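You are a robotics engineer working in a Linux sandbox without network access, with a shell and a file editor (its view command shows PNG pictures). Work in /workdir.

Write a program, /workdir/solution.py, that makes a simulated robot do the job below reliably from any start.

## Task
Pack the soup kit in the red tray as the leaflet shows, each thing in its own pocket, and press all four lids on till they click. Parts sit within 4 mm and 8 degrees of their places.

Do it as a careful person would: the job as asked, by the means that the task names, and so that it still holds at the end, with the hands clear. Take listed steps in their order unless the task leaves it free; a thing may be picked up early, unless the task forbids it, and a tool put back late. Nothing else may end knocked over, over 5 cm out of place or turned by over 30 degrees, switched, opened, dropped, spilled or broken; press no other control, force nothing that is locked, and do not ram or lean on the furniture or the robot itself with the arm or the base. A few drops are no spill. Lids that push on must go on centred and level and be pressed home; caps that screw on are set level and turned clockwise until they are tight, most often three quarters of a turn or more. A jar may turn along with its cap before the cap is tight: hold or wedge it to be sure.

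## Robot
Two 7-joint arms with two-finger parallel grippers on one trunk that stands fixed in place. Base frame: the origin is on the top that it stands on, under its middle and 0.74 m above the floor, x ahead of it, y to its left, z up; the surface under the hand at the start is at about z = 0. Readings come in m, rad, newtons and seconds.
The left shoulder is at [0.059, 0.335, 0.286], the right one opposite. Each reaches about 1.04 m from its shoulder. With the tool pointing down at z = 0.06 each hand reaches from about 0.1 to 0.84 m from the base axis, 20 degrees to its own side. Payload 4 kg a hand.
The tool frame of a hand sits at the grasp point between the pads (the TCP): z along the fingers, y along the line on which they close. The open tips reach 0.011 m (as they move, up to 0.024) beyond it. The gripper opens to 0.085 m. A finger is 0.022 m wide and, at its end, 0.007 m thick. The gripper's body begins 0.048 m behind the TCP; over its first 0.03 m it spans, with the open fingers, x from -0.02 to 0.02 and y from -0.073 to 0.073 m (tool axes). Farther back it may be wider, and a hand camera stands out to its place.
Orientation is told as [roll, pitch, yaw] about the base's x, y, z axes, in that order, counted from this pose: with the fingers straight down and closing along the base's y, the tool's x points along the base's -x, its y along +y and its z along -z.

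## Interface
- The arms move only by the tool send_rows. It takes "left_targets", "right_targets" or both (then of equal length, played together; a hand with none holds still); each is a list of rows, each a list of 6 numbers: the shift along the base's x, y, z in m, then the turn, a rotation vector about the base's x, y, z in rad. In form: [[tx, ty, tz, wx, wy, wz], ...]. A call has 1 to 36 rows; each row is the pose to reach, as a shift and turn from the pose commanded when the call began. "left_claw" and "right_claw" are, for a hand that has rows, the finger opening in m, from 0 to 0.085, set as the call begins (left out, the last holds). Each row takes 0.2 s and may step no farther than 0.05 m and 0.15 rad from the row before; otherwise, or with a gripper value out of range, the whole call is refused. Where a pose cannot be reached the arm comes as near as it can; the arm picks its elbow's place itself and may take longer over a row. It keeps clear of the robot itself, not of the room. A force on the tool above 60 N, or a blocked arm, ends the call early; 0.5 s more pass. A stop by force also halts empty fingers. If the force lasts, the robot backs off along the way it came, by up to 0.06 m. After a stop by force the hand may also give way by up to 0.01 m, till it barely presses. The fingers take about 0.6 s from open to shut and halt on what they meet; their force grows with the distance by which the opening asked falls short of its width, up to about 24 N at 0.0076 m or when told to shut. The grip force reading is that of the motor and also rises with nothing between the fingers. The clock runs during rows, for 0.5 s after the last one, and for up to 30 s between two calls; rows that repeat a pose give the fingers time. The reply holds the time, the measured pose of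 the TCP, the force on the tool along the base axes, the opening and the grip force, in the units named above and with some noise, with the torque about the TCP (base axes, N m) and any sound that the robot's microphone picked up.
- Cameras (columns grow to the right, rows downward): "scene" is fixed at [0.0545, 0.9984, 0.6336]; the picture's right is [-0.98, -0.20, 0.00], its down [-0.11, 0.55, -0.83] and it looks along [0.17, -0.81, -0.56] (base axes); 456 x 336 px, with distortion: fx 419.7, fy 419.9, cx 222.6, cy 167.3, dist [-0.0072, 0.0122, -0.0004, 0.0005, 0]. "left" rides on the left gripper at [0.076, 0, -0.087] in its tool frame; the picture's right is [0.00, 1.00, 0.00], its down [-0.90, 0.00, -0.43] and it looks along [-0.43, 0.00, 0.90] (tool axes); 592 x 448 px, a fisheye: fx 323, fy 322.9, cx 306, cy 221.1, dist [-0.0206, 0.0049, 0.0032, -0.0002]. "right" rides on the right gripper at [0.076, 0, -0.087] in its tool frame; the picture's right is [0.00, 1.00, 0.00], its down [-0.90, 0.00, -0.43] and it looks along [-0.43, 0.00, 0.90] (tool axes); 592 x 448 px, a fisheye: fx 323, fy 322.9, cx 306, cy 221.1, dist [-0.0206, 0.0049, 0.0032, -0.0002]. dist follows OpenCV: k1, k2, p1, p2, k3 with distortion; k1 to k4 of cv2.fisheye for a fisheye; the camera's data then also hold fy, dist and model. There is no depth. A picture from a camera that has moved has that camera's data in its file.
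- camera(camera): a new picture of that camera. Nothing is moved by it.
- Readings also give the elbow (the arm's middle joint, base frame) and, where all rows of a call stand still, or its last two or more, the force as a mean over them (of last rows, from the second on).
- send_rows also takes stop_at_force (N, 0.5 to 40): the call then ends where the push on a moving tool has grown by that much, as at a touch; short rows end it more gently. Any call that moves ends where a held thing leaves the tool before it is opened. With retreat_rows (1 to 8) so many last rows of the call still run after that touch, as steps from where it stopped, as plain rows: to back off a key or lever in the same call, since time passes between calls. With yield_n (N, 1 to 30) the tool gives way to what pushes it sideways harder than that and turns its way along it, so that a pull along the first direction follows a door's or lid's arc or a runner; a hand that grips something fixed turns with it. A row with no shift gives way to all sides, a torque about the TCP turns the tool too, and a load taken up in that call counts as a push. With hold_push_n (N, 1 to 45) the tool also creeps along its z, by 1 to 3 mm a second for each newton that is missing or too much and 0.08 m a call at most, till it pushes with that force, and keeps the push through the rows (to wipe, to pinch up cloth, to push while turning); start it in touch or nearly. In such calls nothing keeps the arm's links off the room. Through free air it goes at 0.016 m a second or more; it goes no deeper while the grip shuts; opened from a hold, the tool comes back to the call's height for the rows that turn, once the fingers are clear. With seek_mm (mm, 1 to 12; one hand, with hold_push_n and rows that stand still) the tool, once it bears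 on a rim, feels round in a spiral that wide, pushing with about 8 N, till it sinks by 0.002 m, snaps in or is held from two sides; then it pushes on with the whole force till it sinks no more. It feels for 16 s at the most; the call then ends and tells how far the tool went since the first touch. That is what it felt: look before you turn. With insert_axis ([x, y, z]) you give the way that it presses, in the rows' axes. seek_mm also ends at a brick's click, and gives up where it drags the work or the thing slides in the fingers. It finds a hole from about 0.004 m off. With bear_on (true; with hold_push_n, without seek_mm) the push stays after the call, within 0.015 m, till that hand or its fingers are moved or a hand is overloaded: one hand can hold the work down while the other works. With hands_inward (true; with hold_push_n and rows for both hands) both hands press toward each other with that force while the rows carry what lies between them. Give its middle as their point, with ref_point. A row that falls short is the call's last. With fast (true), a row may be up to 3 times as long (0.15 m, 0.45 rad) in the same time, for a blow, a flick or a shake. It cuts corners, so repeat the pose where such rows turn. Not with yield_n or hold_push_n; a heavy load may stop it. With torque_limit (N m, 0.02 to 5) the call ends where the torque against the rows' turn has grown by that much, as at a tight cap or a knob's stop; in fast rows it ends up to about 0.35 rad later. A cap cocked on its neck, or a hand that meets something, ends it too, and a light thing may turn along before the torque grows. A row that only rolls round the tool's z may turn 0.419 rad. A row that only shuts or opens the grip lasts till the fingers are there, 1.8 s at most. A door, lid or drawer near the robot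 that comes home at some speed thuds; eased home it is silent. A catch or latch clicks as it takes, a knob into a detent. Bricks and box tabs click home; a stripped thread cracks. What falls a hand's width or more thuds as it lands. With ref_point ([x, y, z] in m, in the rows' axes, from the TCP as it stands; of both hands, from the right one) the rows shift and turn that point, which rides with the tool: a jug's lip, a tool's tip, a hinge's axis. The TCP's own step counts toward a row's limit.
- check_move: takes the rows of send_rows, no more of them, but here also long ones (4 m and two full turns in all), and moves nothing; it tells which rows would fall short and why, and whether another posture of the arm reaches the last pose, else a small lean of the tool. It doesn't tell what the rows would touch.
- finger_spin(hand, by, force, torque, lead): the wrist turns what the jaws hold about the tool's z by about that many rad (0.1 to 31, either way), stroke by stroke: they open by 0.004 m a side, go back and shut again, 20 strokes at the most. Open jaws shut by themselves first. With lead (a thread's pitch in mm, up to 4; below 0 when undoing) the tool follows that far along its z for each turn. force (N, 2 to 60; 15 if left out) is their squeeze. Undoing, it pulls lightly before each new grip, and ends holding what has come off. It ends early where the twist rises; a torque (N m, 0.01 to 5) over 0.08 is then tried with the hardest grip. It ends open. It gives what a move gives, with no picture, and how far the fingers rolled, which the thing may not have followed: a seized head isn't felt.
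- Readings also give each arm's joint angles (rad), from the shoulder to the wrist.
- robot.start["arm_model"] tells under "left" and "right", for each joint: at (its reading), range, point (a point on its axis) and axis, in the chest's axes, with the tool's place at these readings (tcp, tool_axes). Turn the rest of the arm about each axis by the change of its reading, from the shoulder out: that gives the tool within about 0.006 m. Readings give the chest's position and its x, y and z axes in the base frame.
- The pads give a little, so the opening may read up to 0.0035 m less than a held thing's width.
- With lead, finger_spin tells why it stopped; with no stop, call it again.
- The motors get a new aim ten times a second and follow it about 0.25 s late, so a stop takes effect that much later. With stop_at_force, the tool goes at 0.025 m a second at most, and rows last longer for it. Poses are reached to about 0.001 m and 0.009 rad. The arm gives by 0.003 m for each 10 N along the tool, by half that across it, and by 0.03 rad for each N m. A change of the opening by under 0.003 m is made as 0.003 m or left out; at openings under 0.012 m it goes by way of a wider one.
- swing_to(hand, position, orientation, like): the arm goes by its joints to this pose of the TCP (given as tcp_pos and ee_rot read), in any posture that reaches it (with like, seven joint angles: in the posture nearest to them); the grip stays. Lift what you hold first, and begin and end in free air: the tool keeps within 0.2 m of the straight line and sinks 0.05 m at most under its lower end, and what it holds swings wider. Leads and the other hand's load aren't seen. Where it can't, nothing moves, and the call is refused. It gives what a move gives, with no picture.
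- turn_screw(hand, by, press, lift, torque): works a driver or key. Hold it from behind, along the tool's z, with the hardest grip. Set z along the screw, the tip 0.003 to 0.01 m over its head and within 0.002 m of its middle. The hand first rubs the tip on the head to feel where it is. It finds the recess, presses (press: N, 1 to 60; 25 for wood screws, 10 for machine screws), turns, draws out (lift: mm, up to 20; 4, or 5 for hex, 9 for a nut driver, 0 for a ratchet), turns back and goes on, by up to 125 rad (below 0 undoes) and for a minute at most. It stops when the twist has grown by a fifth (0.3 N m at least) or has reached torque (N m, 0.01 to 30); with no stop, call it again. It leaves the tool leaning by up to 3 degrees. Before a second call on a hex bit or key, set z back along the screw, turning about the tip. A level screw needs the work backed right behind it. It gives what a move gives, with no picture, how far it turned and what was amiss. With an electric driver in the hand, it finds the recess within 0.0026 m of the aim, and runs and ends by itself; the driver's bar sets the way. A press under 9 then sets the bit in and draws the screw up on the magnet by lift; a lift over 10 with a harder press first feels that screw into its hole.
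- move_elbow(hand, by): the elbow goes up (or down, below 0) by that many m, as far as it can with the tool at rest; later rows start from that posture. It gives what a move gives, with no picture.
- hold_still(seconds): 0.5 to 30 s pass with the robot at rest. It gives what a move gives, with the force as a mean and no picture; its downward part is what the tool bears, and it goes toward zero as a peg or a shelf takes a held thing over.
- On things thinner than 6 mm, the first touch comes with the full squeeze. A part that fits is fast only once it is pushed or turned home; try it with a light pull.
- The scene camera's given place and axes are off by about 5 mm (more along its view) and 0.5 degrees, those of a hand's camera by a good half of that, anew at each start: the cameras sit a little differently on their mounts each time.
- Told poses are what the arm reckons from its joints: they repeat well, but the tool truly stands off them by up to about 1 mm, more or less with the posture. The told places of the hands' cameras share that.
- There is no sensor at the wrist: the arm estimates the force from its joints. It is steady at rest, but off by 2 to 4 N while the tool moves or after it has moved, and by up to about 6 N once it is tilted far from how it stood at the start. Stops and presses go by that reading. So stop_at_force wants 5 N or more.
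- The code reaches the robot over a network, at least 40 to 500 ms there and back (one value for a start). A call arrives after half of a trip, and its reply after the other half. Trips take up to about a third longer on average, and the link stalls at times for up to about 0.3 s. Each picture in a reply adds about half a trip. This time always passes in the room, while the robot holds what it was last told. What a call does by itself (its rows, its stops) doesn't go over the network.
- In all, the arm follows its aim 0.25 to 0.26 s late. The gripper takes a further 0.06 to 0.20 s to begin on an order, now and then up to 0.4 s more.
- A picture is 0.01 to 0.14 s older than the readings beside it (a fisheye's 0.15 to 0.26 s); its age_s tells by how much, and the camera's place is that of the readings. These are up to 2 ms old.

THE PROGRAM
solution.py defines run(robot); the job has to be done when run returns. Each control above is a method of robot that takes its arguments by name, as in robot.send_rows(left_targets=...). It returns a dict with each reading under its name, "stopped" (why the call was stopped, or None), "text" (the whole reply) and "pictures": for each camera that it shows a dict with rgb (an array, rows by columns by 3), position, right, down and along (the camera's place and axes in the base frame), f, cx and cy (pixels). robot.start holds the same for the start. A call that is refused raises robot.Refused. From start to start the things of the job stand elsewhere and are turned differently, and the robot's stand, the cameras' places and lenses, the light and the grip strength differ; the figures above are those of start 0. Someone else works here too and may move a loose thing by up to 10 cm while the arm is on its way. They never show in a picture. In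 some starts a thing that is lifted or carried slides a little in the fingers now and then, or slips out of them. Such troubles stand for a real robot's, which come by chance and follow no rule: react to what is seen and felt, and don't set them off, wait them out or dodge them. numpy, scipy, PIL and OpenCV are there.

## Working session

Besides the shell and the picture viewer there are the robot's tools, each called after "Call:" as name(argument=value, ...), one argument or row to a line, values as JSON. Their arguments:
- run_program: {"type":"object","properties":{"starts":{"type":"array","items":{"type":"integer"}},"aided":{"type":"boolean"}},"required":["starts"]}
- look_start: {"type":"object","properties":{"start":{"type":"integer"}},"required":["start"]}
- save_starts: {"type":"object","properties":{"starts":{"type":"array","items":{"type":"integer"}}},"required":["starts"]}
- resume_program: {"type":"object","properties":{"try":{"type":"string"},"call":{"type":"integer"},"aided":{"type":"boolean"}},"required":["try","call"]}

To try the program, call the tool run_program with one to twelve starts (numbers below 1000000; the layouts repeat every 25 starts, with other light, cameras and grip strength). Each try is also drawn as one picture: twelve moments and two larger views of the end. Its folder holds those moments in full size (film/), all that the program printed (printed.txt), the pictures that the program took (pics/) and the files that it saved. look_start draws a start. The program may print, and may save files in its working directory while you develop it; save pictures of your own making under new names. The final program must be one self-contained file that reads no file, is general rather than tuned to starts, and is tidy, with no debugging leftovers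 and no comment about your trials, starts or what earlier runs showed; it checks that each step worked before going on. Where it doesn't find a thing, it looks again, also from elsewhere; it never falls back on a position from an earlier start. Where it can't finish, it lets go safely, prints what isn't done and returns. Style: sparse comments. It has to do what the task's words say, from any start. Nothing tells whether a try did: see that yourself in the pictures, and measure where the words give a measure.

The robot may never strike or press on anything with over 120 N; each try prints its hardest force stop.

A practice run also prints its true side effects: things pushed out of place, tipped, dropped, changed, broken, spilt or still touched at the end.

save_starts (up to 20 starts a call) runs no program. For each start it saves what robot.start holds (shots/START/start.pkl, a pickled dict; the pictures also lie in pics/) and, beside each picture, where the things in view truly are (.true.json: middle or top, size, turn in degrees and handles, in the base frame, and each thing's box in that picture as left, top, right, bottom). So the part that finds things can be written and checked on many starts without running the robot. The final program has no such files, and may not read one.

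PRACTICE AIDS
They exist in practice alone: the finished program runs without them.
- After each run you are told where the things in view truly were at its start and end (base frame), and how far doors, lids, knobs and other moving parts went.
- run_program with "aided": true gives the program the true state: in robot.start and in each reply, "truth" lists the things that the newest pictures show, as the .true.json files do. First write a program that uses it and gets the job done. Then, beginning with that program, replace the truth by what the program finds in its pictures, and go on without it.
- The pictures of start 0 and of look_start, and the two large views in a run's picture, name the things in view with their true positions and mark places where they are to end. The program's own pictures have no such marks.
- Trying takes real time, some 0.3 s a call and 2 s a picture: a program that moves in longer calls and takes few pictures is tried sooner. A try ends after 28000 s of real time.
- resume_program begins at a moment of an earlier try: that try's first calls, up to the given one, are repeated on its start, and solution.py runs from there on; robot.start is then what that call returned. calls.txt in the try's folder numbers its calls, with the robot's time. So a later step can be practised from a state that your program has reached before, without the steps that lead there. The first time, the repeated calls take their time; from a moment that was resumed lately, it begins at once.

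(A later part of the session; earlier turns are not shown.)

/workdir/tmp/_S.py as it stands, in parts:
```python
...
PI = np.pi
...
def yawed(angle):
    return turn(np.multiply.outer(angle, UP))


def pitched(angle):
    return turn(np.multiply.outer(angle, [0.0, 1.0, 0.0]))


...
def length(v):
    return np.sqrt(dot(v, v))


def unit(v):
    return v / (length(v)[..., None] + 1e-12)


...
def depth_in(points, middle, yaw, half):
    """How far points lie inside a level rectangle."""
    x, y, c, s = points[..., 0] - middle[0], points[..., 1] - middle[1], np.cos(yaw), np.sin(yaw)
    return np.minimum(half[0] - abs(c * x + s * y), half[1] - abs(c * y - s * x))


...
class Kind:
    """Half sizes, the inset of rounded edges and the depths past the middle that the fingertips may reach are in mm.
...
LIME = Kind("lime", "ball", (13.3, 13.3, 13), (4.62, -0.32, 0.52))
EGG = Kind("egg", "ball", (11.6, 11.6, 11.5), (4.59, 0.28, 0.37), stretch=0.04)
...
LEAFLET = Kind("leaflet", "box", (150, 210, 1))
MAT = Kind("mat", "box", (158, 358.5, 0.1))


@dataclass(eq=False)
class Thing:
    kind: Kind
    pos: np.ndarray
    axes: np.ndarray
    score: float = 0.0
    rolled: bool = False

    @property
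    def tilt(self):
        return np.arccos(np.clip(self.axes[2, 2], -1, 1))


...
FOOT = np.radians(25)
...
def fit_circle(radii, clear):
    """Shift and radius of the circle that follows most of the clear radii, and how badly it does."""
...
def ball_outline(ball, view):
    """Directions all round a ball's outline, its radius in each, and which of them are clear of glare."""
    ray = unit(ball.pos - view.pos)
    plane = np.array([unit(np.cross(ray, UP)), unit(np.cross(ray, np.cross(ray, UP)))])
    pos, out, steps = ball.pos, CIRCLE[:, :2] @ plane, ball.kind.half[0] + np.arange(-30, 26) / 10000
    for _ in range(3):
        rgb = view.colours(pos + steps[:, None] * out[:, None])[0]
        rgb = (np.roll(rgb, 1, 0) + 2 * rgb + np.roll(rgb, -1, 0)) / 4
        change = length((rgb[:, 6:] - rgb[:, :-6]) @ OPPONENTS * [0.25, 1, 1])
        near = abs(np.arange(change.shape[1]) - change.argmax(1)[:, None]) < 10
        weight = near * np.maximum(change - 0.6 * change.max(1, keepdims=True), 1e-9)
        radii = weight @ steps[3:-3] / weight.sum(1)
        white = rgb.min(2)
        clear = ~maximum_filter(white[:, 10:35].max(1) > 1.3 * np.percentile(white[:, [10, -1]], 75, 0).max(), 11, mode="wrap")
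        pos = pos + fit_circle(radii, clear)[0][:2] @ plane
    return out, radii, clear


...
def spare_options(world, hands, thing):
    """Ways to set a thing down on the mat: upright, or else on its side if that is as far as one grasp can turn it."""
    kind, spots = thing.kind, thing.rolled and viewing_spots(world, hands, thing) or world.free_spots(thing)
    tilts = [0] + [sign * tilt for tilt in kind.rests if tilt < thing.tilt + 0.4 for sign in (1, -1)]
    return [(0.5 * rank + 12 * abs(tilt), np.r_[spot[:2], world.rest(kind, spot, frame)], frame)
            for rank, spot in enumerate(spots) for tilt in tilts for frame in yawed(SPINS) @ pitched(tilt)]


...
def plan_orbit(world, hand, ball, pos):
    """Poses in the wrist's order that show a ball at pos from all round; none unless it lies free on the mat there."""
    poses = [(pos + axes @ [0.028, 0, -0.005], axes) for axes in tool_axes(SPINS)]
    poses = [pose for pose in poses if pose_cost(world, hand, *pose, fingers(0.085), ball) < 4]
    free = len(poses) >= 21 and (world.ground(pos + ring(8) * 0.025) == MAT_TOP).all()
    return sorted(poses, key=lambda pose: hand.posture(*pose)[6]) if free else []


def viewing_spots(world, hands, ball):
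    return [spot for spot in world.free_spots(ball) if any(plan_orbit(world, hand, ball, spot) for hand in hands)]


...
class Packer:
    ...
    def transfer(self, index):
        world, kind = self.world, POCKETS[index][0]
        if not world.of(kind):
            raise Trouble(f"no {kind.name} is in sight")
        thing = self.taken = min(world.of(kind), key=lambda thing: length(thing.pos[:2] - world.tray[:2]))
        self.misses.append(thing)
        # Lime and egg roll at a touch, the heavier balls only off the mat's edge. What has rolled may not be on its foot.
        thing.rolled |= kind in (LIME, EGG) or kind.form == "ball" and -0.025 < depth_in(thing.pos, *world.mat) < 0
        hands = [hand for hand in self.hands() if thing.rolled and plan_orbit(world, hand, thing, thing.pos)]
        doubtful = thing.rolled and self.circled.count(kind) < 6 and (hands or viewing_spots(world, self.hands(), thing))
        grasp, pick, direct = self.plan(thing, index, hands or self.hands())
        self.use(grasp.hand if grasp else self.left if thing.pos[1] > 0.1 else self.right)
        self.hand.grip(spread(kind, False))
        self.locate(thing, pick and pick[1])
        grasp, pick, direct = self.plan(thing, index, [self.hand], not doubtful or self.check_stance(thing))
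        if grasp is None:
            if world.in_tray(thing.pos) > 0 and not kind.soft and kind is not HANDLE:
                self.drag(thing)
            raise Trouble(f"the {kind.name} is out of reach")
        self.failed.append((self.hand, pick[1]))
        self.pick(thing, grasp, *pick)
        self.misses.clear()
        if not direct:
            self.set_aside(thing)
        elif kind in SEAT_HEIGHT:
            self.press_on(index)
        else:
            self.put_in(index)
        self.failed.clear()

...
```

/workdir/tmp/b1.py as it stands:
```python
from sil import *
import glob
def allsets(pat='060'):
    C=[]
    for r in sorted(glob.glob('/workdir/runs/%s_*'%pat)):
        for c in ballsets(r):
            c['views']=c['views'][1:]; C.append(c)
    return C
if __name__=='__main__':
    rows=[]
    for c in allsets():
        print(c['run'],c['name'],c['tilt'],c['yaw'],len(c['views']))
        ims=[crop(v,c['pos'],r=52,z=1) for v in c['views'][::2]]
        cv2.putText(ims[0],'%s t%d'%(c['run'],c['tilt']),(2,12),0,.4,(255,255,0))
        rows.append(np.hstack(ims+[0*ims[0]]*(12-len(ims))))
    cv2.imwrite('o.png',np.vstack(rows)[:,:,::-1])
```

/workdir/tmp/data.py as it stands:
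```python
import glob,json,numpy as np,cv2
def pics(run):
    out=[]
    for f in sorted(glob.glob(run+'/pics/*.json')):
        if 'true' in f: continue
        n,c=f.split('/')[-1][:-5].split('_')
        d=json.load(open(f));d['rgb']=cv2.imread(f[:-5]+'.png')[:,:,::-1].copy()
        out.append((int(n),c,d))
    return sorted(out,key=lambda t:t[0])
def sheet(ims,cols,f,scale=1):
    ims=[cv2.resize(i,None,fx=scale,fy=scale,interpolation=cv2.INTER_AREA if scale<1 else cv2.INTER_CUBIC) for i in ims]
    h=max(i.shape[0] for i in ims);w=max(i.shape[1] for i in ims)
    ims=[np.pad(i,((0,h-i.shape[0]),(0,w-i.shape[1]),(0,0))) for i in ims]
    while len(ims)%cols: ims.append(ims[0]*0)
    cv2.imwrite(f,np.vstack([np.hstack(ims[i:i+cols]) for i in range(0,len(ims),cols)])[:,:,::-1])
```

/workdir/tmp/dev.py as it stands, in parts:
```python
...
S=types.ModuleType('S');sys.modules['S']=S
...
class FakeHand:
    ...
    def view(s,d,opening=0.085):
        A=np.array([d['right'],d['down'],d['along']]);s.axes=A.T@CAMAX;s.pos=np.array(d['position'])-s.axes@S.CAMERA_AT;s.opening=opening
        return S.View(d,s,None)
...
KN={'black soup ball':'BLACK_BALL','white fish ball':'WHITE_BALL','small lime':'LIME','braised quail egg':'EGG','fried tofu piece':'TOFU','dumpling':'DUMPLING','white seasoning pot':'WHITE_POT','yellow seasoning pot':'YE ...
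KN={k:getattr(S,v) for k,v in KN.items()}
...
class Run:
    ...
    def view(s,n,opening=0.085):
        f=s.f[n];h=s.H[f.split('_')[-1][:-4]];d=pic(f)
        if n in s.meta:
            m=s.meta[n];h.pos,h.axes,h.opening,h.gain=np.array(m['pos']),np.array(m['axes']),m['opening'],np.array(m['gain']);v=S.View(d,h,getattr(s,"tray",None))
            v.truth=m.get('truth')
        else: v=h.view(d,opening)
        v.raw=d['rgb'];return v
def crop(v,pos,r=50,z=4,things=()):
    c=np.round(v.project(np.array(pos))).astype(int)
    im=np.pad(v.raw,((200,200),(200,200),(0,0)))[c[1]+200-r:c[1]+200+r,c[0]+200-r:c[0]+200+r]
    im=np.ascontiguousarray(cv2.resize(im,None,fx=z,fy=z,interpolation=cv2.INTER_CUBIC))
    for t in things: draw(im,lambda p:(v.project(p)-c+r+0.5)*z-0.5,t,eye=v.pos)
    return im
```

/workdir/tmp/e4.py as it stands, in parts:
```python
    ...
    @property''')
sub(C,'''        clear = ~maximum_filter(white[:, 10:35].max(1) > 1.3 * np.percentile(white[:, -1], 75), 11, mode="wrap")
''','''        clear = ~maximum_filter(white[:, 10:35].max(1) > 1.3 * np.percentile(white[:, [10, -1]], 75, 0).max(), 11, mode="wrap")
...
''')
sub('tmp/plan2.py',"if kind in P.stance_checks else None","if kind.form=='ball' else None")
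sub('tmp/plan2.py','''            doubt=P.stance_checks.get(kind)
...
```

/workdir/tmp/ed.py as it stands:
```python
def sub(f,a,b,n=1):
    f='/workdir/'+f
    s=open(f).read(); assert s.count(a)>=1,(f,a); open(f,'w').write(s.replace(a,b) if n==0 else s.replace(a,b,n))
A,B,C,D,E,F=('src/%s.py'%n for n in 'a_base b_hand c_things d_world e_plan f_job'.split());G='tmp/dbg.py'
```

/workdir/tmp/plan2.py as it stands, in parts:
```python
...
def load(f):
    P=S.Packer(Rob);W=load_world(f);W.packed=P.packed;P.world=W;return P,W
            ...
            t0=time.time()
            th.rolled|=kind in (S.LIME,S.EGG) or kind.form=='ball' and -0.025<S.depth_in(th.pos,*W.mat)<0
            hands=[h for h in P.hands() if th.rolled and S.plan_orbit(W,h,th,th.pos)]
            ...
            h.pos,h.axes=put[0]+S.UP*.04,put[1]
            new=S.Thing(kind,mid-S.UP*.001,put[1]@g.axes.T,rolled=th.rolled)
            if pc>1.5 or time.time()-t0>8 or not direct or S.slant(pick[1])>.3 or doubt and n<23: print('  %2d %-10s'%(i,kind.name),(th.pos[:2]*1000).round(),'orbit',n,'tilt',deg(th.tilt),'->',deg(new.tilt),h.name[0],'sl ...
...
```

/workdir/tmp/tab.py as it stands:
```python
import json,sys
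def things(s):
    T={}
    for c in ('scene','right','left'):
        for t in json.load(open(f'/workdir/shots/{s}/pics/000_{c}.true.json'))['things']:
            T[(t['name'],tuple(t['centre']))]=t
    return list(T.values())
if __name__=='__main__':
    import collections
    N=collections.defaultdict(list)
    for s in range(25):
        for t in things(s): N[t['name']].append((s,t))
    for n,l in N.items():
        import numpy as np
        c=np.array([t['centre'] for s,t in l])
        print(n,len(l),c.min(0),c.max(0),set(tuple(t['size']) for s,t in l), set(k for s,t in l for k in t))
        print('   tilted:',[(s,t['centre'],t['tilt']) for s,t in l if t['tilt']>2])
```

```bash
cd /workdir; for r in runs/063_*; do echo $r; grep -E "PRINT|STOPPED|ROUTE|REFUSED|check_stance|check_pocket <.*ball" $r/log.txt | cut -c1-150 ; done; awk '$1>=86&&$1<=104' runs/063_start268/log.txt | cut -c1-250; cat tmp/sil.py | head -30; cat tmp/b6.py
```

```text
runs/063_start267
  98  195.5  PRINT Trouble: the white pot has moved
 412  768.1   check_stance False <white ball [309.9 185.2  23. ] tilt 0 yaw 0 s0.83> az 0 TRUE TILT 0 
 509  869.6   check_stance True <white ball [319.7 210.   23. ] tilt 44 yaw 175 s0.84> az 175 TRUE TILT 0 
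 609  988.1   check_stance True <white ball [321.  211.1  23. ] tilt 143 yaw -20 s0.84> az 160 TRUE TILT 49 
 712 1112.7   check_stance True <white ball [324.3 210.7  23. ] tilt 143 yaw -155 s0.78> az 25 TRUE TILT 139 
 816 1237.0   check_stance True <white ball [322.4 210.2  23. ] tilt 44 yaw 10 s0.82> az 10 TRUE TILT 81 
 920 1359.0   check_stance True <white ball [322.3 211.9  23. ] tilt 143 yaw -0 s0.84> az 180 TRUE TILT 49 
 978 1458.8      fit in check_pocket <white ball [324.6 104.   26. ] tilt 0 yaw 90 s0.80> moved [ 3.3 -2.2  0. ] colour 0.01  | true white fish ball [
 978 1458.8      fit in check_pocket <white ball [324.7 103.9  26.4] tilt 0 yaw 90 s0.80> moved [ 0.1 -0.1  0.4] colour 0.01  | true white fish ball [
 978 1458.8     check_pocket <white ball [324.6 104.   26. ] tilt 0 yaw 90 s0.80> TRUE TILT 139 
1017 1519.0      fit in check_pocket <white ball [322.6 104.2  26. ] tilt 0 yaw 90 s0.81> moved [ 1.3 -2.   0. ] colour 0.01  | true white fish ball [
1017 1519.0      fit in check_pocket <white ball [322.7 104.2  26.4] tilt 0 yaw 90 s0.81> moved [ 0.  -0.   0.4] colour 0.01  | true white fish ball [
1017 1519.0     check_pocket <white ball [322.6 104.2  26. ] tilt 0 yaw 90 s0.81> TRUE TILT 139 
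1053 1572.3      fit in check_pocket <white ball [321.  64.  26.] tilt 0 yaw 90 s0.82> moved [-0.6 -0.2  0. ] colour 0.02  | true white fish ball [-0.
1053 1572.3      fit in check_pocket <white ball [320.9  64.1  25.2] tilt 0 yaw 90 s0.82> moved [-0.1  0.1 -0.8] colour 0.02  | true white fish ball [
1053 1572.3     check_pocket <white ball [321.  64.  26.] tilt 0 yaw 90 s0.82> TRUE TILT 0 
1092 1641.9      fit in check_pocket <white ball [321.4  22.3  26. ] tilt 0 yaw 90 s0.85> moved [ 0.1 -0.2  0. ] colour 0.01  | true white fish ball [
1092 1641.9      fit in check_pocket <white ball [321.5  22.4  26.4] tilt 0 yaw 90 s0.85> moved [0.1 0.  0.4] colour 0.01  | true white fish ball [ 1.
1092 1641.9     check_pocket <white ball [321.4  22.3  26. ] tilt 0 yaw 90 s0.85> TRUE TILT 0 
1097 1649.2   check_stance False <black ball [227.8 256.9  23. ] tilt 0 yaw 0 s0.73> az 0 TRUE TILT 0 
1192 1750.6   check_stance True <black ball [319.2 211.9  23. ] tilt 44 yaw -90 s0.73> az -90 TRUE TILT 0 
1295 1872.0   check_stance True <black ball [318.3 209.9  23. ] tilt 143 yaw 150 s0.69> az -30 TRUE TILT 45 
1395 1996.9   check_stance True <black ball [322.9 209.4  23. ] tilt 108 yaw -0 s0.66> az 180 TRUE TILT 88 
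1492 2115.7   check_stance True <black ball [321.9 209.1  23. ] tilt 143 yaw -20 s0.68> az 160 TRUE TILT 44 
1599 2246.6   check_stance True <black ball [323.5 208.7  23. ] tilt 143 yaw 180 s0.73> az 0 TRUE TILT 128 
1663 2356.4      fit in check_pocket <black ball [363.1 105.6  26. ] tilt 0 yaw 90 s0.71> moved [-0.4 -0.9  0. ] colour 0.03  | true black soup ball [
1663 2356.4      fit in check_pocket <black ball [363.1 105.2  27.6] tilt 0 yaw 90 s0.72> moved [ 0.1 -0.4  1.6] colour 0.03  | true black soup ball [
1663 2356.4     check_pocket <black ball [363.1 105.6  26. ] tilt 0 yaw 90 s0.71> TRUE TILT 44 
1703 2423.8      fit in check_pocket <black ball [363.4  63.8  26. ] tilt 0 yaw 90 s0.78> moved [ 0.  -0.5  0. ] colour 0.03  | true black soup ball [
1703 2423.8      fit in check_pocket <black ball [363.4  63.8  25.5] tilt 0 yaw 90 s0.78> moved [-0.   0.  -0.5] colour 0.02  | true black soup ball [
1703 2423.8     check_pocket <black ball [363.4  63.8  26. ] tilt 0 yaw 90 s0.78> TRUE TILT 0 
1761 2521.2      fit in check_pocket <black ball [362.5  22.6  26. ] tilt 0 yaw 90 s0.73> moved [-0.9  0.4  0. ] colour 0.01  | true black soup ball [
1761 2521.2      fit in check_pocket <black ball [362.1  22.7  24.4] tilt 0 yaw 90 s0.74> moved [-0.4  0.  -1.6] colour 0.01  | true black soup ball [
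1761 2521.2     check_pocket <black ball [362.5  22.6  26. ] tilt 0 yaw 90 s0.73> TRUE TILT 0 
1761 2521.2  PRINT reached 12
runs/063_start268
 101  221.5  PRINT Trouble: something is in the way at the white pot
 187  430.7    STOPPED stopped in row 7 (right hand): the held thing left the tool; the commanded pose is now the measured one
 187  430.7  PRINT Trouble: stopped in row 7 (right hand): the held thing left the tool; the commanded pose is now the measured one
 308  697.2  PRINT Trouble: the yellow pot has moved
 575 1259.4   check_stance False <white ball [310.6 234.3  23. ] tilt 0 yaw 0 s0.84> az 0 TRUE TILT 0 
 681 1389.8   check_stance True <white ball [299.7 248.6  23. ] tilt 44 yaw -80 s0.84> az -80 TRUE TILT 0 
 786 1535.8   check_stance True <white ball [301.  249.8  23. ] tilt 143 yaw 135 s0.82> az -45 TRUE TILT 44 cpu 2.1
 890 1688.6   check_stance True <white ball [245.7 257.7  23. ] tilt 143 yaw -0 s0.84> az 180 TRUE TILT 128 cpu 2.3
 990 1831.4   check_stance True <white ball [253.  260.5  23. ] tilt 143 yaw -165 s0.81> az 15 TRUE TILT 45 
1094 1980.5   check_stance True <white ball [246.7 254.1  23. ] tilt 143 yaw -0 s0.83> az 180 TRUE TILT 127 
1160 2103.7      fit in check_pocket <white ball [323.9 152.6  26. ] tilt 0 yaw 90 s0.82> moved [-0.5 -2.   0. ] colour 0.02  | true white fish ball [
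1160 2103.7      fit in check_pocket <white ball [323.7 152.7  25.1] tilt 0 yaw 90 s0.82> moved [-0.2  0.1 -0.9] colour 0.02  | true white fish ball [
1160 2103.7     check_pocket <white ball [323.9 152.6  26. ] tilt 0 yaw 90 s0.82> TRUE TILT 45 
1193 2160.1      fit in check_pocket <white ball [323.8 111.2  26. ] tilt 0 yaw 90 s0.82> moved [-0.5 -1.3  0. ] colour 0.02  | true white fish ball [
1193 2160.1      fit in check_pocket <white ball [323.8 111.2  25.8] tilt 0 yaw 90 s0.82> moved [-0.   0.  -0.2] colour 0.02  | true white fish ball [
1193 2160.1     check_pocket <white ball [323.8 111.2  26. ] tilt 0 yaw 90 s0.82> TRUE TILT 0 
1259 2272.1      fit in check_pocket <white ball [324.  69.  26.] tilt 0 yaw 90 s0.78> moved [-0.4 -1.5  0. ] colour 0.02  | true white fish ball [-0.
1259 2272.1      fit in check_pocket <white ball [324.1  69.   26.9] tilt 0 yaw 90 s0.78> moved [ 0.1 -0.   0.9] colour 0.02  | true white fish ball [
1259 2272.1     check_pocket <white ball [324.  69.  26.] tilt 0 yaw 90 s0.78> TRUE TILT 0 
1263 2277.7   check_stance False <black ball [173.4 200.1  13. ] tilt 0 yaw 0 s0.68> az 0 TRUE TILT 52 
1366 2414.0   check_stance True <black ball [299.6 248.1  23. ] tilt 143 yaw -165 s0.69> az 15 TRUE TILT 52 
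1471 2563.0   check_stance True <black ball [254.  261.3  23. ] tilt 143 yaw -0 s0.70> az 180 TRUE TILT 99 
1573 2704.6   check_stance True <black ball [296.  258.6  23. ] tilt 143 yaw 180 s0.71> az 0 TRUE TILT 52 
1676 2853.0   check_stance True <black ball [248.6 247.5  23. ] tilt 143 yaw 20 s0.70> az -160 TRUE TILT 154 
1786 3020.1   check_stance True <black ball [298.3 261.2  23. ] tilt 143 yaw 5 s0.70> az -175 TRUE TILT 52 
1842 3128.0      fit in check_pocket <black ball [367.7 155.8  26. ] tilt 0 yaw 90 s0.71> moved [1.2 1.2 0. ] colour 0.03  | true black soup ball [ 1.
1842 3128.0      fit in check_pocket <black ball [368.4 154.6  28.5] tilt 0 yaw 90 s0.71> moved [ 0.7 -1.3  2.5] colour 0.04  | true black soup ball [
1842 3128.0     check_pocket <black ball [367.7 155.8  26. ] tilt 0 yaw 90 s0.71> TRUE TILT 100 
1904 3235.7      fit in check_pocket <black ball [365.3 111.5  26. ] tilt 0 yaw 90 s0.77> moved [-1.3 -1.   0. ] colour 0.01  | true black soup ball [
1904 3235.7      fit in check_pocket <black ball [365.3 111.6  25.3] tilt 0 yaw 90 s0.78> moved [-0.1  0.1 -0.7] colour 0.01  | true black soup ball [
1904 3235.7     check_pocket <black ball [365.3 111.5  26. ] tilt 0 yaw 90 s0.77> TRUE TILT 0 
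1957 3340.6      fit in check_pocket <black ball [366.4  69.7  26. ] tilt 0 yaw 90 s0.71> moved [-0.1 -1.   0. ] colour 0.01  | true black soup ball [
1957 3340.6      fit in check_pocket <black ball [366.2  69.5  24.6] tilt 0 yaw 90 s0.72> moved [-0.3 -0.2 -1.4] colour 0.01  | true black soup ball [
1957 3340.6     check_pocket <black ball [366.4  69.7  26. ] tilt 0 yaw 90 s0.71> TRUE TILT 0 
1957 3340.6  PRINT reached 12
  87  170.7     found 19 of 19 trli(419,-183,31)0.64 li(313,436,13)0.79 eg(495,390,21)0.76 blba(229,380,23)0.72 blba(173,199,13)0.72 blba(151,375,13)0.70 to(389,229,22)0.70 blpo(297,286,23)0.70 yepo(160,-48,13)0.69 du(465,252,24)0.67 to(389,302,22)0.
  87  170.7  transfer 0
  87  170.7   plan [<right off [ 0.  0. 20.] pitch 0>, [[159.8  70.   33. ], ax(yaw 180 slant 0)], True] 
  87  170.7   use right
  90  206.2   grip 53.0 -> at [ 399.8 -399.6  299.9] ax(yaw -180 slant 0) F [ 0.7  0.4 -0.5] open 53.2/0.1N 
  94  213.3   locate <white pot [159.2  70.9  13. ] tilt 0 yaw 0 s0.64> | true white seasoning pot [0.8 0.1 0. ] 
  94  213.3   plan [<right off [ 0.  0. 20.] pitch 0>, [[159.2  70.9  33. ], ax(yaw 135 slant 0)], True] 
  94  213.3   pick <white pot [159.2  70.9  13. ] tilt 0 yaw 0 s0.64> <right off [ 0.  0. 20.] pitch 0> [159.2  70.9  33. ] ax(yaw 135 slant 0)
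  95  215.4    grip 53.0 -> at [106.3 123.6  95.7] ax(yaw 135 slant 0) F [-0.1 -1.3 -0.1] open 53.2/0.0N 
  99  220.6    settle err [-0.1 -0.1 -0.2] 
 101  221.5    fit in pick <white pot [159.3  70.8  13. ] tilt 0 yaw 0 s0.60> moved [ 0.1 -0.2  0. ] colour 0.05  | true white seasoning pot [0.7 0.2 0. ]
 101  221.5      strays <white pot [180.1 110.7  18.8] tilt 83 yaw -180 s0.55>
 101  221.5  PRINT Trouble: something is in the way at the white pot
 101  221.5  recover
 102  229.5   grip 58.2 -> at [159.2  71.   83.2] ax(yaw 135 slant 0) F [-0.2  0.2  0.8] open 58.3/0.1N 
 103  231.3  survey [-12.1  17.6   0. ]
from dev import *
import re
def ballsets(run):
    R=Run(run);out=[];cur=None
    for l in open(run+'/log.txt'):
        if ' locate <' in l: cur=None;top=max(n for n in R.meta if n<=int(l.split()[0]))
        m=re.match(r'\s*(\d+).*BALL (.*) \[(.*)\] miss',l)
        if m:
            if cur is None:
                cur=dict(name=m[2],pos=np.array(eval(m[3])),ns=[top]);out.append(cur)
            cur['ns'].append(int(m[1]))
    for c in out:
        c['views']=[R.view(n) for n in c['ns']]
        o=min(c['views'][0].truth,key=lambda o:np.linalg.norm(o['centre']-c['pos']));c['tilt']=o['tilt'];c['yaw']=o['yaw'];c['run']=run.split('start')[1]
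        c['kind']=[k for k in KN.values() if k.name==c['name']][0]
    return out
if __name__=='__main__':
    rows=[]
    for s in (1,9,18,21,22,4,14):
        for c in ballsets('/workdir/runs/045_start%d'%s):
            if c['tilt']>3:
                ims=[crop(v,c['pos'],r=40,z=2) for v in c['views']]
                cv2.putText(ims[0],'%s t%d'%(s,c['tilt']),(2,12),0,.4,(255,255,0))
                rows.append(np.hstack(ims+[0*ims[0]]*(7-len(ims))))
    cv2.imwrite('o.png',np.vstack(rows)[:,:,::-1])
from b1 import *
from b5 import maps,A,N
from sil5 import cands
from scipy.ndimage import maximum_filter
def rim(v,pos,R0,mode,lev,dil):
    for it in range(3):
        ray=S.unit(pos-v.pos);a=S.unit(np.cross(ray,S.UP));b=np.cross(ray,a)
        u=A[:,:1]*a+A[:,1:2]*b
        s=R0/np.linalg.norm(pos-v.pos);u=u*np.sqrt(1-s*s)-ray*s
        r=R0+np.arange(-0.003,0.0026,0.0001)
        rgb=S.sample(v.rgb,v.project(pos+r[None,:,None]*u[:,None]))
        rgb=(np.roll(rgb,1,0)+2*rgb+np.roll(rgb,-1,0))/4
        if mode==0: t=np.sqrt(rgb)@S.OPPONENTS*[1,2.5,2.5]
        if mode==2: t=rgb@S.OPPONENTS*[0,1,1]
        if mode==5: t=rgb@S.OPPONENTS*[.25,1,1]
        if mode==6: t=rgb@S.OPPONENTS; t=t[...,2:] if R0>0.0125 else t[...,1:2]
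        g=np.linalg.norm(t[:,6:]-t[:,:-6],axis=2)
        k=g.argmax(1)
        w=np.clip(g-g.max(1,keepdims=True)*0.6,0,None)*(abs(np.arange(g.shape[1])-k[:,None])<10)
        rr=w@r[3:-3]/w.sum(1)
        low=rgb.min(2)
        ok=~maximum_filter(low[:,10:35].max(1)>lev*np.percentile(low[:,-1],75),dil,mode='wrap')
        W=ok*1.
        for _ in range(10):
            x=np.linalg.lstsq(A*W[:,None],rr*W,rcond=None)[0];W=ok/np.sqrt(1+((rr-A@x)/0.0002)**2)
        pos=pos+x[0]*a+x[1]*b
    return u,rr-A@x,ok,pos,x[2]
def costs(P,n,alpha=25,prol=0.0,sig=0.00025,per=False):
    tot=[]
    for u,r,ok,pos,R in P:
        c=n@u.T
        ray=S.unit(u.mean(0));e=S.unit(u-u.mean(0))
        dl=np.arcsin(np.clip(n@ray,-1,1))[:,None]-np.arcsin(np.linalg.norm(u.mean(0)))
        m=S.unit(n-np.outer(n@ray,ray))
        half=np.arccos(np.clip(np.cos(np.radians(alpha))/np.cos(dl),-1,1))
        depth=1-np.cos(np.clip(np.radians(alpha)-abs(dl),0,None))
        phi=np.arccos(np.clip(m@e.T,-1,1))
        model=-R*depth*np.clip(1-(phi/(half+1e-6))**2,0,None)+R*prol*c**2
        d=r-model;W=ok*np.ones(d.shape)
        for _ in range(4):
            x=np.linalg.solve(np.einsum('ki,ia,ib->kab',W,A,A),((W*d)@A)[...,None])[...,0];res=d-x@A.T;W=ok/(1+(res/sig)**2)
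        tot.append(np.log1p((res/sig)**2)@ok)
    return np.array(tot) if per else sum(tot)
def report(C,alpha=25,prol=0.04,sig=0.00025):
    ta,n=cands(N=72)
    for c in C:
        k=costs(c['P'],n,alpha,prol*(c['kind'] is S.EGG),sig);k=k[0]-k
        b=k.argmax();far=n@n[b]<0.85
        print(c['run'].rjust(2),c['name'].ljust(5),'t%3d'%c['tilt'],'%2d'%len(c['P']),' | '.join('%3d: %6.1f az %3d'%(t,k[ta[:,0]==t].max(),ta[ta[:,0]==t][k[ta[:,0]==t].argmax(),1]) for t in (44,76,108,143)),' best %3d margin %.0f'%(ta[b,0],k[b]-k[far].max()))
if __name__=='__main__':
    C=sorted(allsets(),key=lambda c:c['name'])
    for mode,lev,dil in ((0,1.3,11),(5,1.3,11),(6,1.3,11),(2,1.3,11)):
        for c in C: c['P']=[rim(v,c['pos'],c['kind'].half[0],mode,lev,dil) for v in c['views']]
        print(mode,lev,dil);report(C)
    maps(C)
```

```bash
cd /workdir/tmp; sed -n 20,60p dev.py; cat > b8.py <<'X'
from dev import *
import re,pickle
def sets(pats):
    out=[]
    for run in sorted(sum((glob.glob('/workdir/runs/%s_*'%p) for p in pats),[])):
        R=Run(run)
        for l in open(run+'/log.txt'):
            m=re.match(r'\s*(\d+).*BALL (.*) \[(.*)\] views (\d+)',l)
            if m:
                ns=sorted(n for n in R.meta if n<=int(m[1]))[-int(m[4]):]
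                c=dict(name=m[2],pos=np.array(eval(m[3])),run=run.split('start')[1],n=int(m[1]))
                c['views']=[R.view(n) for n in ns]
                o=min(c['views'][0].truth,key=lambda o:np.linalg.norm(o['centre']-c['pos']));c['tilt']=o['tilt'];c['yaw']=o['yaw']
                c['kind']=[k for k in KN.values() if k.name==c['name']][0]
                b=S.Thing(c['kind'],c['pos'],np.eye(3))
                c['out']=[(v.pos,)+S.ball_outline(b,v) for v in c['views']]
                c['ims']=[crop(v,c['pos'],r=44,z=1) for v in c['views'][::2]]
                del c['views'],c['kind'];out.append(c)
    return out
if __name__=='__main__':
    C=sets(['062','063']);pickle.dump(C,open('balls.pkl','wb'))
    rows=[]
    for c in C:
        if 'ball' in c['name'] and c['run']=='268':
            ims=c['ims'];cv2.putText(ims[0],'t%d'%c['tilt'],(2,12),0,.4,(255,255,0));rows.append(np.hstack(ims+[0*ims[0]]*(12-len(ims))))
    cv2.imwrite('o.png',np.vstack(rows)[:,:,::-1]);print(len(C))
X
python3 b8.py
```

```text
    T=[]
    for n,idx in (('right',(2,3,4,5,6)),('left',(10,11,12,13))):
        T.append(S.fit_tray([V[i] for i in idx],t0,True))
    for v in V: v.mount(v.hand.mount)
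    return V,H,t0,T
def u8(a): return np.clip(a,0,255).astype('u1')
def top(a): return np.ascontiguousarray(a[::-1,::-1])
RUNS2={int(r.split('start')[1]):r for r in glob.glob('/workdir/runs/015_start*')}
def views(run):
    H={n:FakeHand(n) for n in ('left','right')}
    return [H[c].view(d) for n,c,d in pics(run) if n],H
KN={'black soup ball':'BLACK_BALL','white fish ball':'WHITE_BALL','small lime':'LIME','braised quail egg':'EGG','fried tofu piece':'TOFU','dumpling':'DUMPLING','white seasoning pot':'WHITE_POT','yellow seasoning pot':'YELLOW_POT','blue seasoning pot':'BLUE_POT','pot lid':'POT_LID'}
KN={k:getattr(S,v) for k,v in KN.items()}
np.set_printoptions(precision=2,suppress=True,linewidth=200)
def survey2(s):
    V,H=views(RUNS2[s]);t0=S.find_tray(V[:7])
    T=[S.fit_tray([V[i] for i in idx],t0,True) for idx in (range(7,15),range(15,23))]
    for v in V: v.mount(v.hand.mount)
    return V,H,t0,T
def anysurvey(s): return survey2(s) if s in RUNS2 else survey(s)
def draw(im,proj,th,col=(255,255,0),eye=None):
    p,t,w=S.outline(th.kind,th.pos[None],th.axes[None],th.pos+S.UP*5 if eye is None else eye)
    for u in proj(p[0][w[0]>0]): cv2.circle(im,tuple(np.round(u).astype(int)),0,col,-1)
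def topview(V,things,f=2,G=None):
    G=G or S.Grid((0.02,-0.42),(0.65,0.68),0.002/f)
    rgb,seen=G.mosaic(V,0.02);im=top(u8(rgb))
    pr=lambda p:(np.array(im.shape[:2])-1-(p[...,:2]-G.lo)/G.step)[...,::-1]
    for t in things:
        draw(im,pr,t);cv2.putText(im,'%s %.2f %d'%(''.join(w[:2] for w in t.kind.name.split()),t.score,np.degrees(t.tilt)),tuple((pr(t.pos)+[-30,-25]).astype(int)),0,.4,(0,0,255))
    return im
import json,os,pickle
def shots(run):
    """call number -> picture file"""
    f=sorted((p for p in glob.glob(run+'/pics/*.png') if not os.path.basename(p).startswith('000')),key=lambda p:int(os.path.basename(p).split('_')[0]))
    calls=[int(l.split()[0]) for l in open(run+'/calls.txt') if l.split()[-1]=='camera']
    return dict(zip(calls[-len(f):],f))
def pic(f):
    d=json.load(open(f[:-4]+'.json'));d['rgb']=cv2.imread(f)[:,:,::-1].copy();return d
class Run:
    def __init__(s,run):
        s.run=run if '/' in str(run) else glob.glob('/workdir/runs/%03d_*'%int(run))[0]
45
```

View /workdir/tmp/o.png

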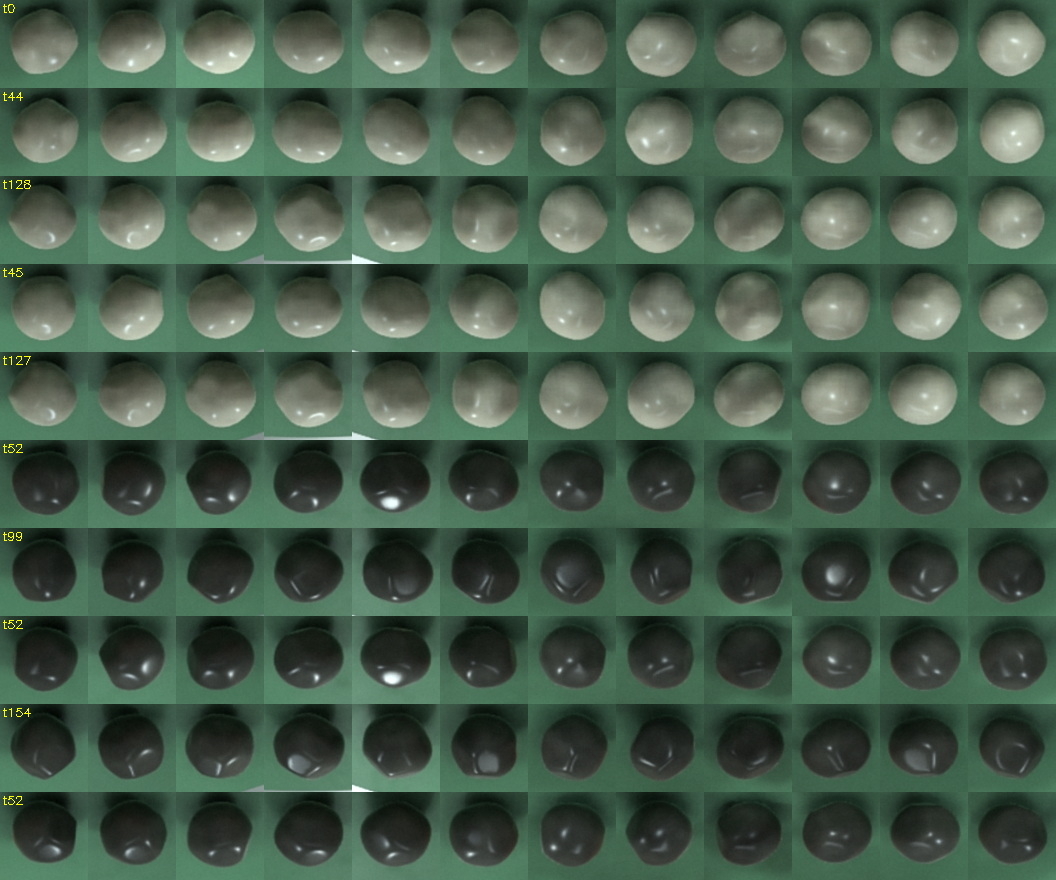

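```bash
cd /workdir/tmp; cat > e5.py <<'X'
from ed import *
sub(C,'''    score: float = 0.0
    rolled: bool = False
''','''    score: float = 0.0
''')
sub(C,"1.3 * np.percentile(white[:, [10, -1]], 75, 0).max()","1.3 * np.percentile(white[:, -1], 75)")
sub(C,'''MAT = Kind("mat", "box", (158, 358.5, 0.1))
''','''MAT = Kind("mat", "box", (158, 358.5, 0.1))
FOOTED = LIME, EGG  # smooth balls with a flat foot; the lumpy soup balls have no way up
''')
sub(E,"thing.kind, thing.rolled and viewing_spots","thing.kind, thing.kind in FOOTED and viewing_spots")
sub(F,'''        # Lime and egg roll at a touch, the heavier balls only off the mat's edge. What has rolled may not be on its foot.
        thing.rolled |= kind in (LIME, EGG) or kind.form == "ball" and -0.025 < depth_in(thing.pos, *world.mat) < 0
        hands = [hand for hand in self.hands() if thing.rolled and plan_orbit(world, hand, thing, thing.pos)]
        doubtful = thing.rolled and self.circled.count(kind) < 6 and (hands or viewing_spots(world, self.hands(), thing))
''','''        hands = [hand for hand in self.hands() if kind in FOOTED and plan_orbit(world, hand, thing, thing.pos)]
        doubtful = kind in FOOTED and self.circled.count(kind) < 7 and (hands or viewing_spots(world, self.hands(), thing))
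''')
sub('tmp/plan2.py',"th.rolled|=kind in (S.LIME,S.EGG) or kind.form=='ball' and -0.025<S.depth_in(th.pos,*W.mat)<0","th.rolled=kind in S.FOOTED")
sub('tmp/plan2.py',",rolled=th.rolled)",")")
X
python3 e5.py; cat > b9.py <<'X'
from dev import *
import pickle
C=pickle.load(open('balls.pkl','rb'))
for c in C:
    if 'ball' in c['name']: continue
    kind=[k for k in KN.values() if k.name==c['name']][0];radius=kind.half[0];PI=np.pi;FOOT=S.FOOT
    frames=np.vstack([[np.eye(3)]]+[S.yawed(np.arange(72)*PI/36)@S.pitched(t) for t in kind.rests]);feet,costs=-frames[:,:,2],0
    for vp,out,radii,clear in c['out']:
        back,along=vp-c['pos'],feet@out.T
        facing=np.arcsin(feet@S.unit(back))[:,None]
        off=np.minimum(abs(facing-radius/S.length(back)),FOOT-1e-3)
        share=np.arccos(np.clip(along/np.cos(facing),-1,1))/np.arccos(np.cos(FOOT)/np.cos(off))
        notch=(1-np.cos(FOOT-off))*np.maximum(1-share**2,0)
        costs=costs+S.fit_circle(radii-radius*(kind.stretch*along**2-notch),clear)[1]
    k=costs[0]-costs
    print(c['run'],c['name'],c['tilt'],'gain by tilt',k[1:].reshape(4,72).max(1).round(0),'clear %.2f'%np.mean([o[3].mean() for o in c['out']]))
X
python3 b9.py
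```

```text
251 lime 143 gain by tilt [-25. -18. -35.  93.] clear 0.99
251 lime 44 gain by tilt [  31.  -21.  -30. -108.] clear 1.00
251 lime 0 gain by tilt [ -57.   -9.  -20. -106.] clear 1.00
251 egg 142 gain by tilt [266. 187. 216. 395.] clear 0.99
251 egg 76 gain by tilt [270. 556. 451. 185.] clear 1.00
251 egg 0 gain by tilt [-222. -305. -277. -190.] clear 0.98
259 lime 76 gain by tilt [-40.  48. -28. -56.] clear 0.95
259 lime 0 gain by tilt [-36. -19. -25. -48.] clear 0.95
259 egg 45 gain by tilt [373. 278. 312. 294.] clear 0.92
259 egg 0 gain by tilt [-118. -212. -201.  -94.] clear 0.95
260 lime 0 gain by tilt [ -57.  -16.  -35. -118.] clear 1.00
260 egg 142 gain by tilt [284. 169. 198. 408.] clear 1.00
260 egg 76 gain by tilt [316. 598. 499. 208.] clear 1.00
260 egg 0 gain by tilt [-192. -254. -233. -171.] clear 1.00
264 lime 0 gain by tilt [-35. -20. -41. -97.] clear 1.00
264 egg 107 gain by tilt [332. 523. 622. 186.] clear 1.00
264 egg 45 gain by tilt [490. 347. 392. 306.] clear 1.00
264 egg 0 gain by tilt [-190. -260. -239. -168.] clear 1.00
271 lime 108 gain by tilt [-20.  -9.  55. -79.] clear 0.98
271 lime 44 gain by tilt [ 64. -11. -23. -77.] clear 0.98
271 lime 0 gain by tilt [-19.  -8. -15. -75.] clear 0.98
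271 egg 0 gain by tilt [ -89. -153. -161. -106.] clear 0.95
272 lime 0 gain by tilt [-10. -19. -30. -84.] clear 0.98
272 egg 76 gain by tilt [297. 629. 527. 236.] clear 0.99
272 egg 0 gain by tilt [-158. -245. -220. -149.] clear 0.96
```

```bash
cd /workdir; awk '$1>=1505&&$1<=1535' runs/062_start251/log.txt | cut -c1-200; echo; awk '$1>=1600' runs/062_start251/log.txt | grep -vE "check_pocket" | cut -c1-200 | tail -28
```

```text
1505 2363.9   track_tray 381.1 170.6 -0.18 
1505 2363.9    fit in check_pocket <white ball [321.6 254.   26. ] tilt 0 yaw 90 s0.80> moved [ 0.2 -0.8  0. ] colour 0.01  | true white fish ball [ 0.4  1.  -0. ]
1505 2363.9    fit in check_pocket <white ball [321.6 254.   30.8] tilt 0 yaw 90 s0.82> moved [ 0.  -0.   4.8] colour 0.01  | true white fish ball [ 0.4  1.  -4.8]
1505 2363.9   check_pocket <white ball [321.6 254.   26. ] tilt 0 yaw 90 s0.80> TRUE TILT 0 
1505 2363.9    fit in check_pocket <white ball [322.5 212.4  26. ] tilt 0 yaw 90 s0.83> moved [ 1.2 -0.5  0. ] colour 0.01  | true white fish ball [ 0.5  0.6 -0. ]
1505 2363.9    fit in check_pocket <white ball [322.5 213.   28.4] tilt 0 yaw 90 s0.83> moved [0.  0.7 2.4] colour 0.01  | true white fish ball [ 0.5 -0.  -2.4]
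1505 2363.9   check_pocket <white ball [322.5 212.4  26. ] tilt 0 yaw 90 s0.83> TRUE TILT 0 
1505 2363.9    fit in check_pocket <white ball [320.  170.3  26. ] tilt 0 yaw 90 s0.79> moved [-1.1 -0.5  0. ] colour 0.01  | true white fish ball [-0.   0.7 -0. ]
1505 2363.9    fit in check_pocket <white ball [320.  170.5  27. ] tilt 0 yaw 90 s0.80> moved [0.  0.2 1. ] colour 0.01  | true white fish ball [-0.   0.5 -1. ]
1505 2363.9   check_pocket <white ball [320.  170.3  26. ] tilt 0 yaw 90 s0.79> TRUE TILT 0 
1505 2363.9    fit in check_pocket <black ball [362.2 254.1  26. ] tilt 0 yaw 90 s0.75> moved [-1.2 -0.6  0. ] colour 0.01  | true black soup ball [-0.2  0.9 -0. ]
1505 2363.9    fit in check_pocket <black ball [362.3 254.1  25.6] tilt 0 yaw 90 s0.75> moved [ 0.1 -0.  -0.4] colour 0.01  | true black soup ball [-0.3  0.9  0.4]
1505 2363.9   check_pocket <black ball [362.2 254.1  26. ] tilt 0 yaw 90 s0.75> TRUE TILT 0 
1505 2363.9    fit in check_pocket <black ball [363.2 213.8  26. ] tilt 0 yaw 90 s0.73> moved [-0.1  1.1  0. ] colour 0.01  | true black soup ball [ 0.8  0.2 -0. ]
1505 2363.9    fit in check_pocket <black ball [363.2 213.8  26. ] tilt 0 yaw 90 s0.73> moved [ 0.  0. -0.] colour 0.01  | true black soup ball [0.8 0.2 0. ]
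1505 2363.9   check_pocket <black ball [363.2 213.8  26. ] tilt 0 yaw 90 s0.73> TRUE TILT 0 
1505 2363.9    fit in check_pocket <black ball [362.8 170.2  26. ] tilt 0 yaw 90 s0.72> moved [-0.3 -0.4  0. ] colour 0.02  | true black soup ball [ 1.2  0.8 -0. ]
1505 2363.9    fit in check_pocket <black ball [363.1 170.1  24.5] tilt 0 yaw 90 s0.72> moved [ 0.3 -0.1 -1.5] colour 0.02  | true black soup ball [0.9 0.9 1.5]
1505 2363.9   check_pocket <black ball [362.8 170.2  26. ] tilt 0 yaw 90 s0.72> TRUE TILT 0 
1505 2363.9    fit in check_pocket <tofu [323.2  87.3  25. ] tilt 0 yaw 90 s0.74> moved [0.4 0.5 0. ] colour 0.02  | true fried tofu piece [0.8 0.7 0. ]
1505 2363.9    fit in check_pocket <tofu [323.2  87.4  25.2] tilt 1 yaw 90 s0.74> moved [-0.   0.1  0.2] colour 0.02  | true fried tofu piece [ 0.8  0.6 -0.2]
1505 2363.9   check_pocket <tofu [323.2  87.3  25. ] tilt 0 yaw 90 s0.74> TRUE TILT 0 
1505 2363.9    fit in check_pocket <tofu [322.8 128.2  25. ] tilt 0 yaw 90 s0.72> moved [-0.2 -0.6  0. ] colour 0.03  | true fried tofu piece [1.2 1.8 0. ]
1505 2363.9    fit in check_pocket <tofu [323.  127.6  24.8] tilt 5 yaw 90 s0.77> moved [ 0.2 -0.6 -0.2] colour 0.02  | true fried tofu piece [1.  2.4 0.2]
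1505 2363.9   check_pocket <tofu [322.8 128.2  25. ] tilt 0 yaw 90 s0.72> TRUE TILT 0 
1505 2363.9    fit in check_pocket <dumpling [368.7  86.6  27. ] tilt 0 yaw 90 s0.73> moved [-0.1 -0.   0. ] colour 0.09  | true dumpling [ 1.3  0.4 -0. ]
1505 2363.9    fit in check_pocket <dumpling [368.7  86.7  27.1] tilt 1 yaw 90 s0.73> moved [0.  0.1 0.1] colour 0.10  | true dumpling [ 1.3  0.3 -0.1]
1505 2363.9   check_pocket <dumpling [368.7  86.6  27. ] tilt 0 yaw 90 s0.73> TRUE TILT 0 
1505 2363.9    fit in check_pocket <dumpling [368.2 128.1  27. ] tilt 0 yaw 90 s0.72> moved [-0.8 -0.6  0. ] colour 0.08  | true dumpling [ 0.8  0.9 -0. ]
1505 2363.9    fit in check_pocket <dumpling [368.6 128.1  26.1] tilt 2 yaw 90 s0.73> moved [ 0.4  0.  -0.9] colour 0.07  | true dumpling [0.4 0.9 0.9]
1505 2363.9   check_pocket <dumpling [368.2 128.1  27. ] tilt 0 yaw 90 s0.72> TRUE TILT 0 
1505 2363.9    fit in check_pocket <lime [411.6  84.2  26. ] tilt 0 yaw 90 s0.85> moved [-0.2 -0.3  0. ] colour 0.04  | true small lime [ 1.4 -0.2 -0. ]
1505 2363.9    fit in check_pocket <lime [411.5  84.2  26.5] tilt 0 yaw 90 s0.85> moved [-0.1  0.   0.5] colour 0.04  | true small lime [ 1.5 -0.2 -0.5]
1505 2363.9   check_pocket <lime [411.6  84.2  26. ] tilt 0 yaw 90 s0.85> TRUE TILT 0 
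1505 2363.9    fit in check_pocket <egg [446.8  83.6  24.5] tilt 0 yaw 90 s0.64> moved [ 1.  -0.9  0. ] colour 0.21  | true braised quail egg [1.2 0.4 0.5]
1505 2363.9    fit in check_pocket <egg [446.6  83.7  25.3] tilt 0 yaw 90 s0.64> moved [-0.2  0.2  0.8] colour 0.22  | true braised quail egg [ 1.4  0.3 -0.3]
1505 2363.9   check_pocket <egg [446.8  83.6  24.5] tilt 0 yaw 90 s0.64> TRUE TILT 0 
1505 2363.9  transfer 18
1505 2363.9   plan [<left off [ 0.   0.  17.5] pitch 0>, [[419.  -82.7  49. ], ax(yaw -90 slant 0)], True] 
1505 2363.9   use left
1506 2366.7   grip 34.0 -> at [432.6  11.7 108.9] ax(yaw -74 slant 0) F [-0.6  0.4 -0.5] open 34.4/0.0N 
1509 2369.3   locate <tray lid [418.7 -83.8  31.5] tilt 0 yaw -90 s0.64> 
1509 2369.3   plan [<left off [ 0.   0.  17.5] pitch 0>, [[418.7 -83.8  49. ], ax(yaw -90 slant 0)], True] 
1509 2369.3   pick <tray lid [418.7 -83.8  31.5] tilt 0 yaw -90 s0.64> <left off [ 0.   0.  17.5] pitch 0> [418.7 -83.8  49. ] ax(yaw -90 slant 0)
1510 2371.3    grip 34.0 -> at [ 419.2 -158.6  114.9] ax(yaw -90 slant 0) F [-0.6  1.3 -0.2] open 34.4/0.0N 
1517 2379.0    settle err [-0.1  0.6  0.3] 
1519 2379.8    fit in pick <tray lid [419.1 -83.3  31.5] tilt 0 yaw -90 s0.61> moved [0.4 0.5 0. ] colour 0.01 
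1520 2384.7    lower True to [418.7 -83.8  49. ] at [418.8 -83.9  48.4] ax(yaw -90 slant 0) F [1.  0.  0.5] open 34.4/0.1N 
1520 2384.7    settle err [ 0.1 -0.1 -0.6] 
1521 2386.8    grip 0.0 -> at [419.  -83.8  48.8] ax(yaw -90 slant 0) F [0.4 0.2 0.3] open 22.1/30.5N 
1522 2389.0   press_on 18
1525 2392.7    fit in check_hold <tray lid [380.8  93.9  88.6] tilt 0 yaw -90 s0.39> moved [ 0.   0.  -6.9] colour 0.04 
1525 2392.7  PRINT Trouble: the tray lid has slid in the fingers
1525 2392.7  recover
1525 2392.7   set_aside <tray lid [418.7 -83.8  31.5] tilt 0 yaw -90 s0.64>
1527 2396.9     settle err [-0.2  0.1  0.2] 
1527 2396.9    bring [[418.6 -83.8  55.7], ax(yaw -90 slant 0)] 
1529 2403.9    lower True to [418.6 -83.8  55.7] at [418.4 -84.   56.1] ax(yaw -89 slant 0) F [-0.6 -0.1 -0.8] open 22.1/31.1N 
1529 2403.9    let_go
1530 2405.8     grip 34.0 -> at [418.5 -84.   56.2] ax(yaw -89 slant 0) F [-0.7  0.2 -0.5] open 33.9/0.0N 
1532 2409.5  survey [-12.1  17.6   0. ]
1535 2417.3   grip 85.0 -> at [329.6 540.  300.6] ax(yaw -90 slant 6) F [ 0.6 -0.3 -1.2] open 85.1/0.1N 

1609 2557.6   track_tray 381.3 170.8 -0.13 
1609 2557.6  transfer 18
1609 2557.6   plan [<left off [ 0.   0.  17.5] pitch 0>, [[416.9 -82.5  49. ], ax(yaw 90 slant 0)], True] 
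1609 2557.6   use left
1610 2560.9   grip 34.0 -> at [411.8   9.2 109.2] ax(yaw -90 slant 0) F [ 0.4 -0.5  0.1] open 34.4/0.0N 
1615 2571.3   locate <tray lid [417.  -83.2  31.5] tilt 0 yaw -89 s0.63> 
1615 2571.3   plan [<left off [ 0.   0.  17.5] pitch 0>, [[417.  -83.2  49. ], ax(yaw 91 slant 0)], True] 
1615 2571.3   pick <tray lid [417.  -83.2  31.5] tilt 0 yaw -89 s0.63> <left off [ 0.   0.  17.5] pitch 0> [417.  -83.2  49. ] ax(yaw 91 slant 0)
1616 2573.2    grip 34.0 -> at [416.9  -6.3 114.5] ax(yaw 91 slant 0) F [ 0.4  0.5 -0.6] open 34.4/0.2N 
1618 2575.9    settle err [-0.3 -0.2  0.4] 
1620 2576.7    fit in pick <tray lid [416.6 -83.8  31.5] tilt 0 yaw -89 s0.47> moved [-0.3 -0.6  0. ] colour 0.02 
1621 2581.7    lower True to [417.  -83.2  49. ] at [417. -83.  49.] ax(yaw 91 slant 0) F [ 0.8  0.4 -0.2] open 34.4/0.1N 
1621 2581.7    settle err [0.  0.2 0. ] 
1622 2583.7    grip 0.0 -> at [416.9 -83.   49.1] ax(yaw 91 slant 0) F [ 0.7  0.4 -0.1] open 22.1/31.0N 
1623 2586.0   press_on 18
1626 2591.1    fit in check_hold <tray lid [381.3 246.7  94.8] tilt 0 yaw 90 s0.38> moved [ 0.   0.  -0.4] colour 0.02 
1626 2591.1    track_tray 381.7 170.7 -0.04 
1627 2593.0     settle err [-0.1 -0.5 -0.3] 
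1627 2593.0    bring [[381.7 171.   82.6], ax(yaw 90 slant 0)] 
1628 2595.5    lower True to [381.7 171.   92.6] at [381.8 171.9  93. ] ax(yaw 90 slant 0) F [ 0.3  0.  -1.1] open 22.1/30.9N 
1634 2601.7    settle err [ 0.  -0.1  0. ] 
1635 2604.2    lower True to [381.7 171.   85.6] at [382.  170.8  85.9] ax(yaw 90 slant 0) F [0.7 0.1 0.3] open 22.1/30.0N 
1638 2608.3    HEARD snap
1638 2608.3    let_go
1639 2611.0     grip 34.0 -> at [381.9 171.2  81.8] ax(yaw 90 slant 0) F [ 0.3 -0.6  0. ] open 33.9/0.0N 
1640 2613.1  recover
1644 2623.3  PRINT The kit is packed and all four lids have clicked.
```

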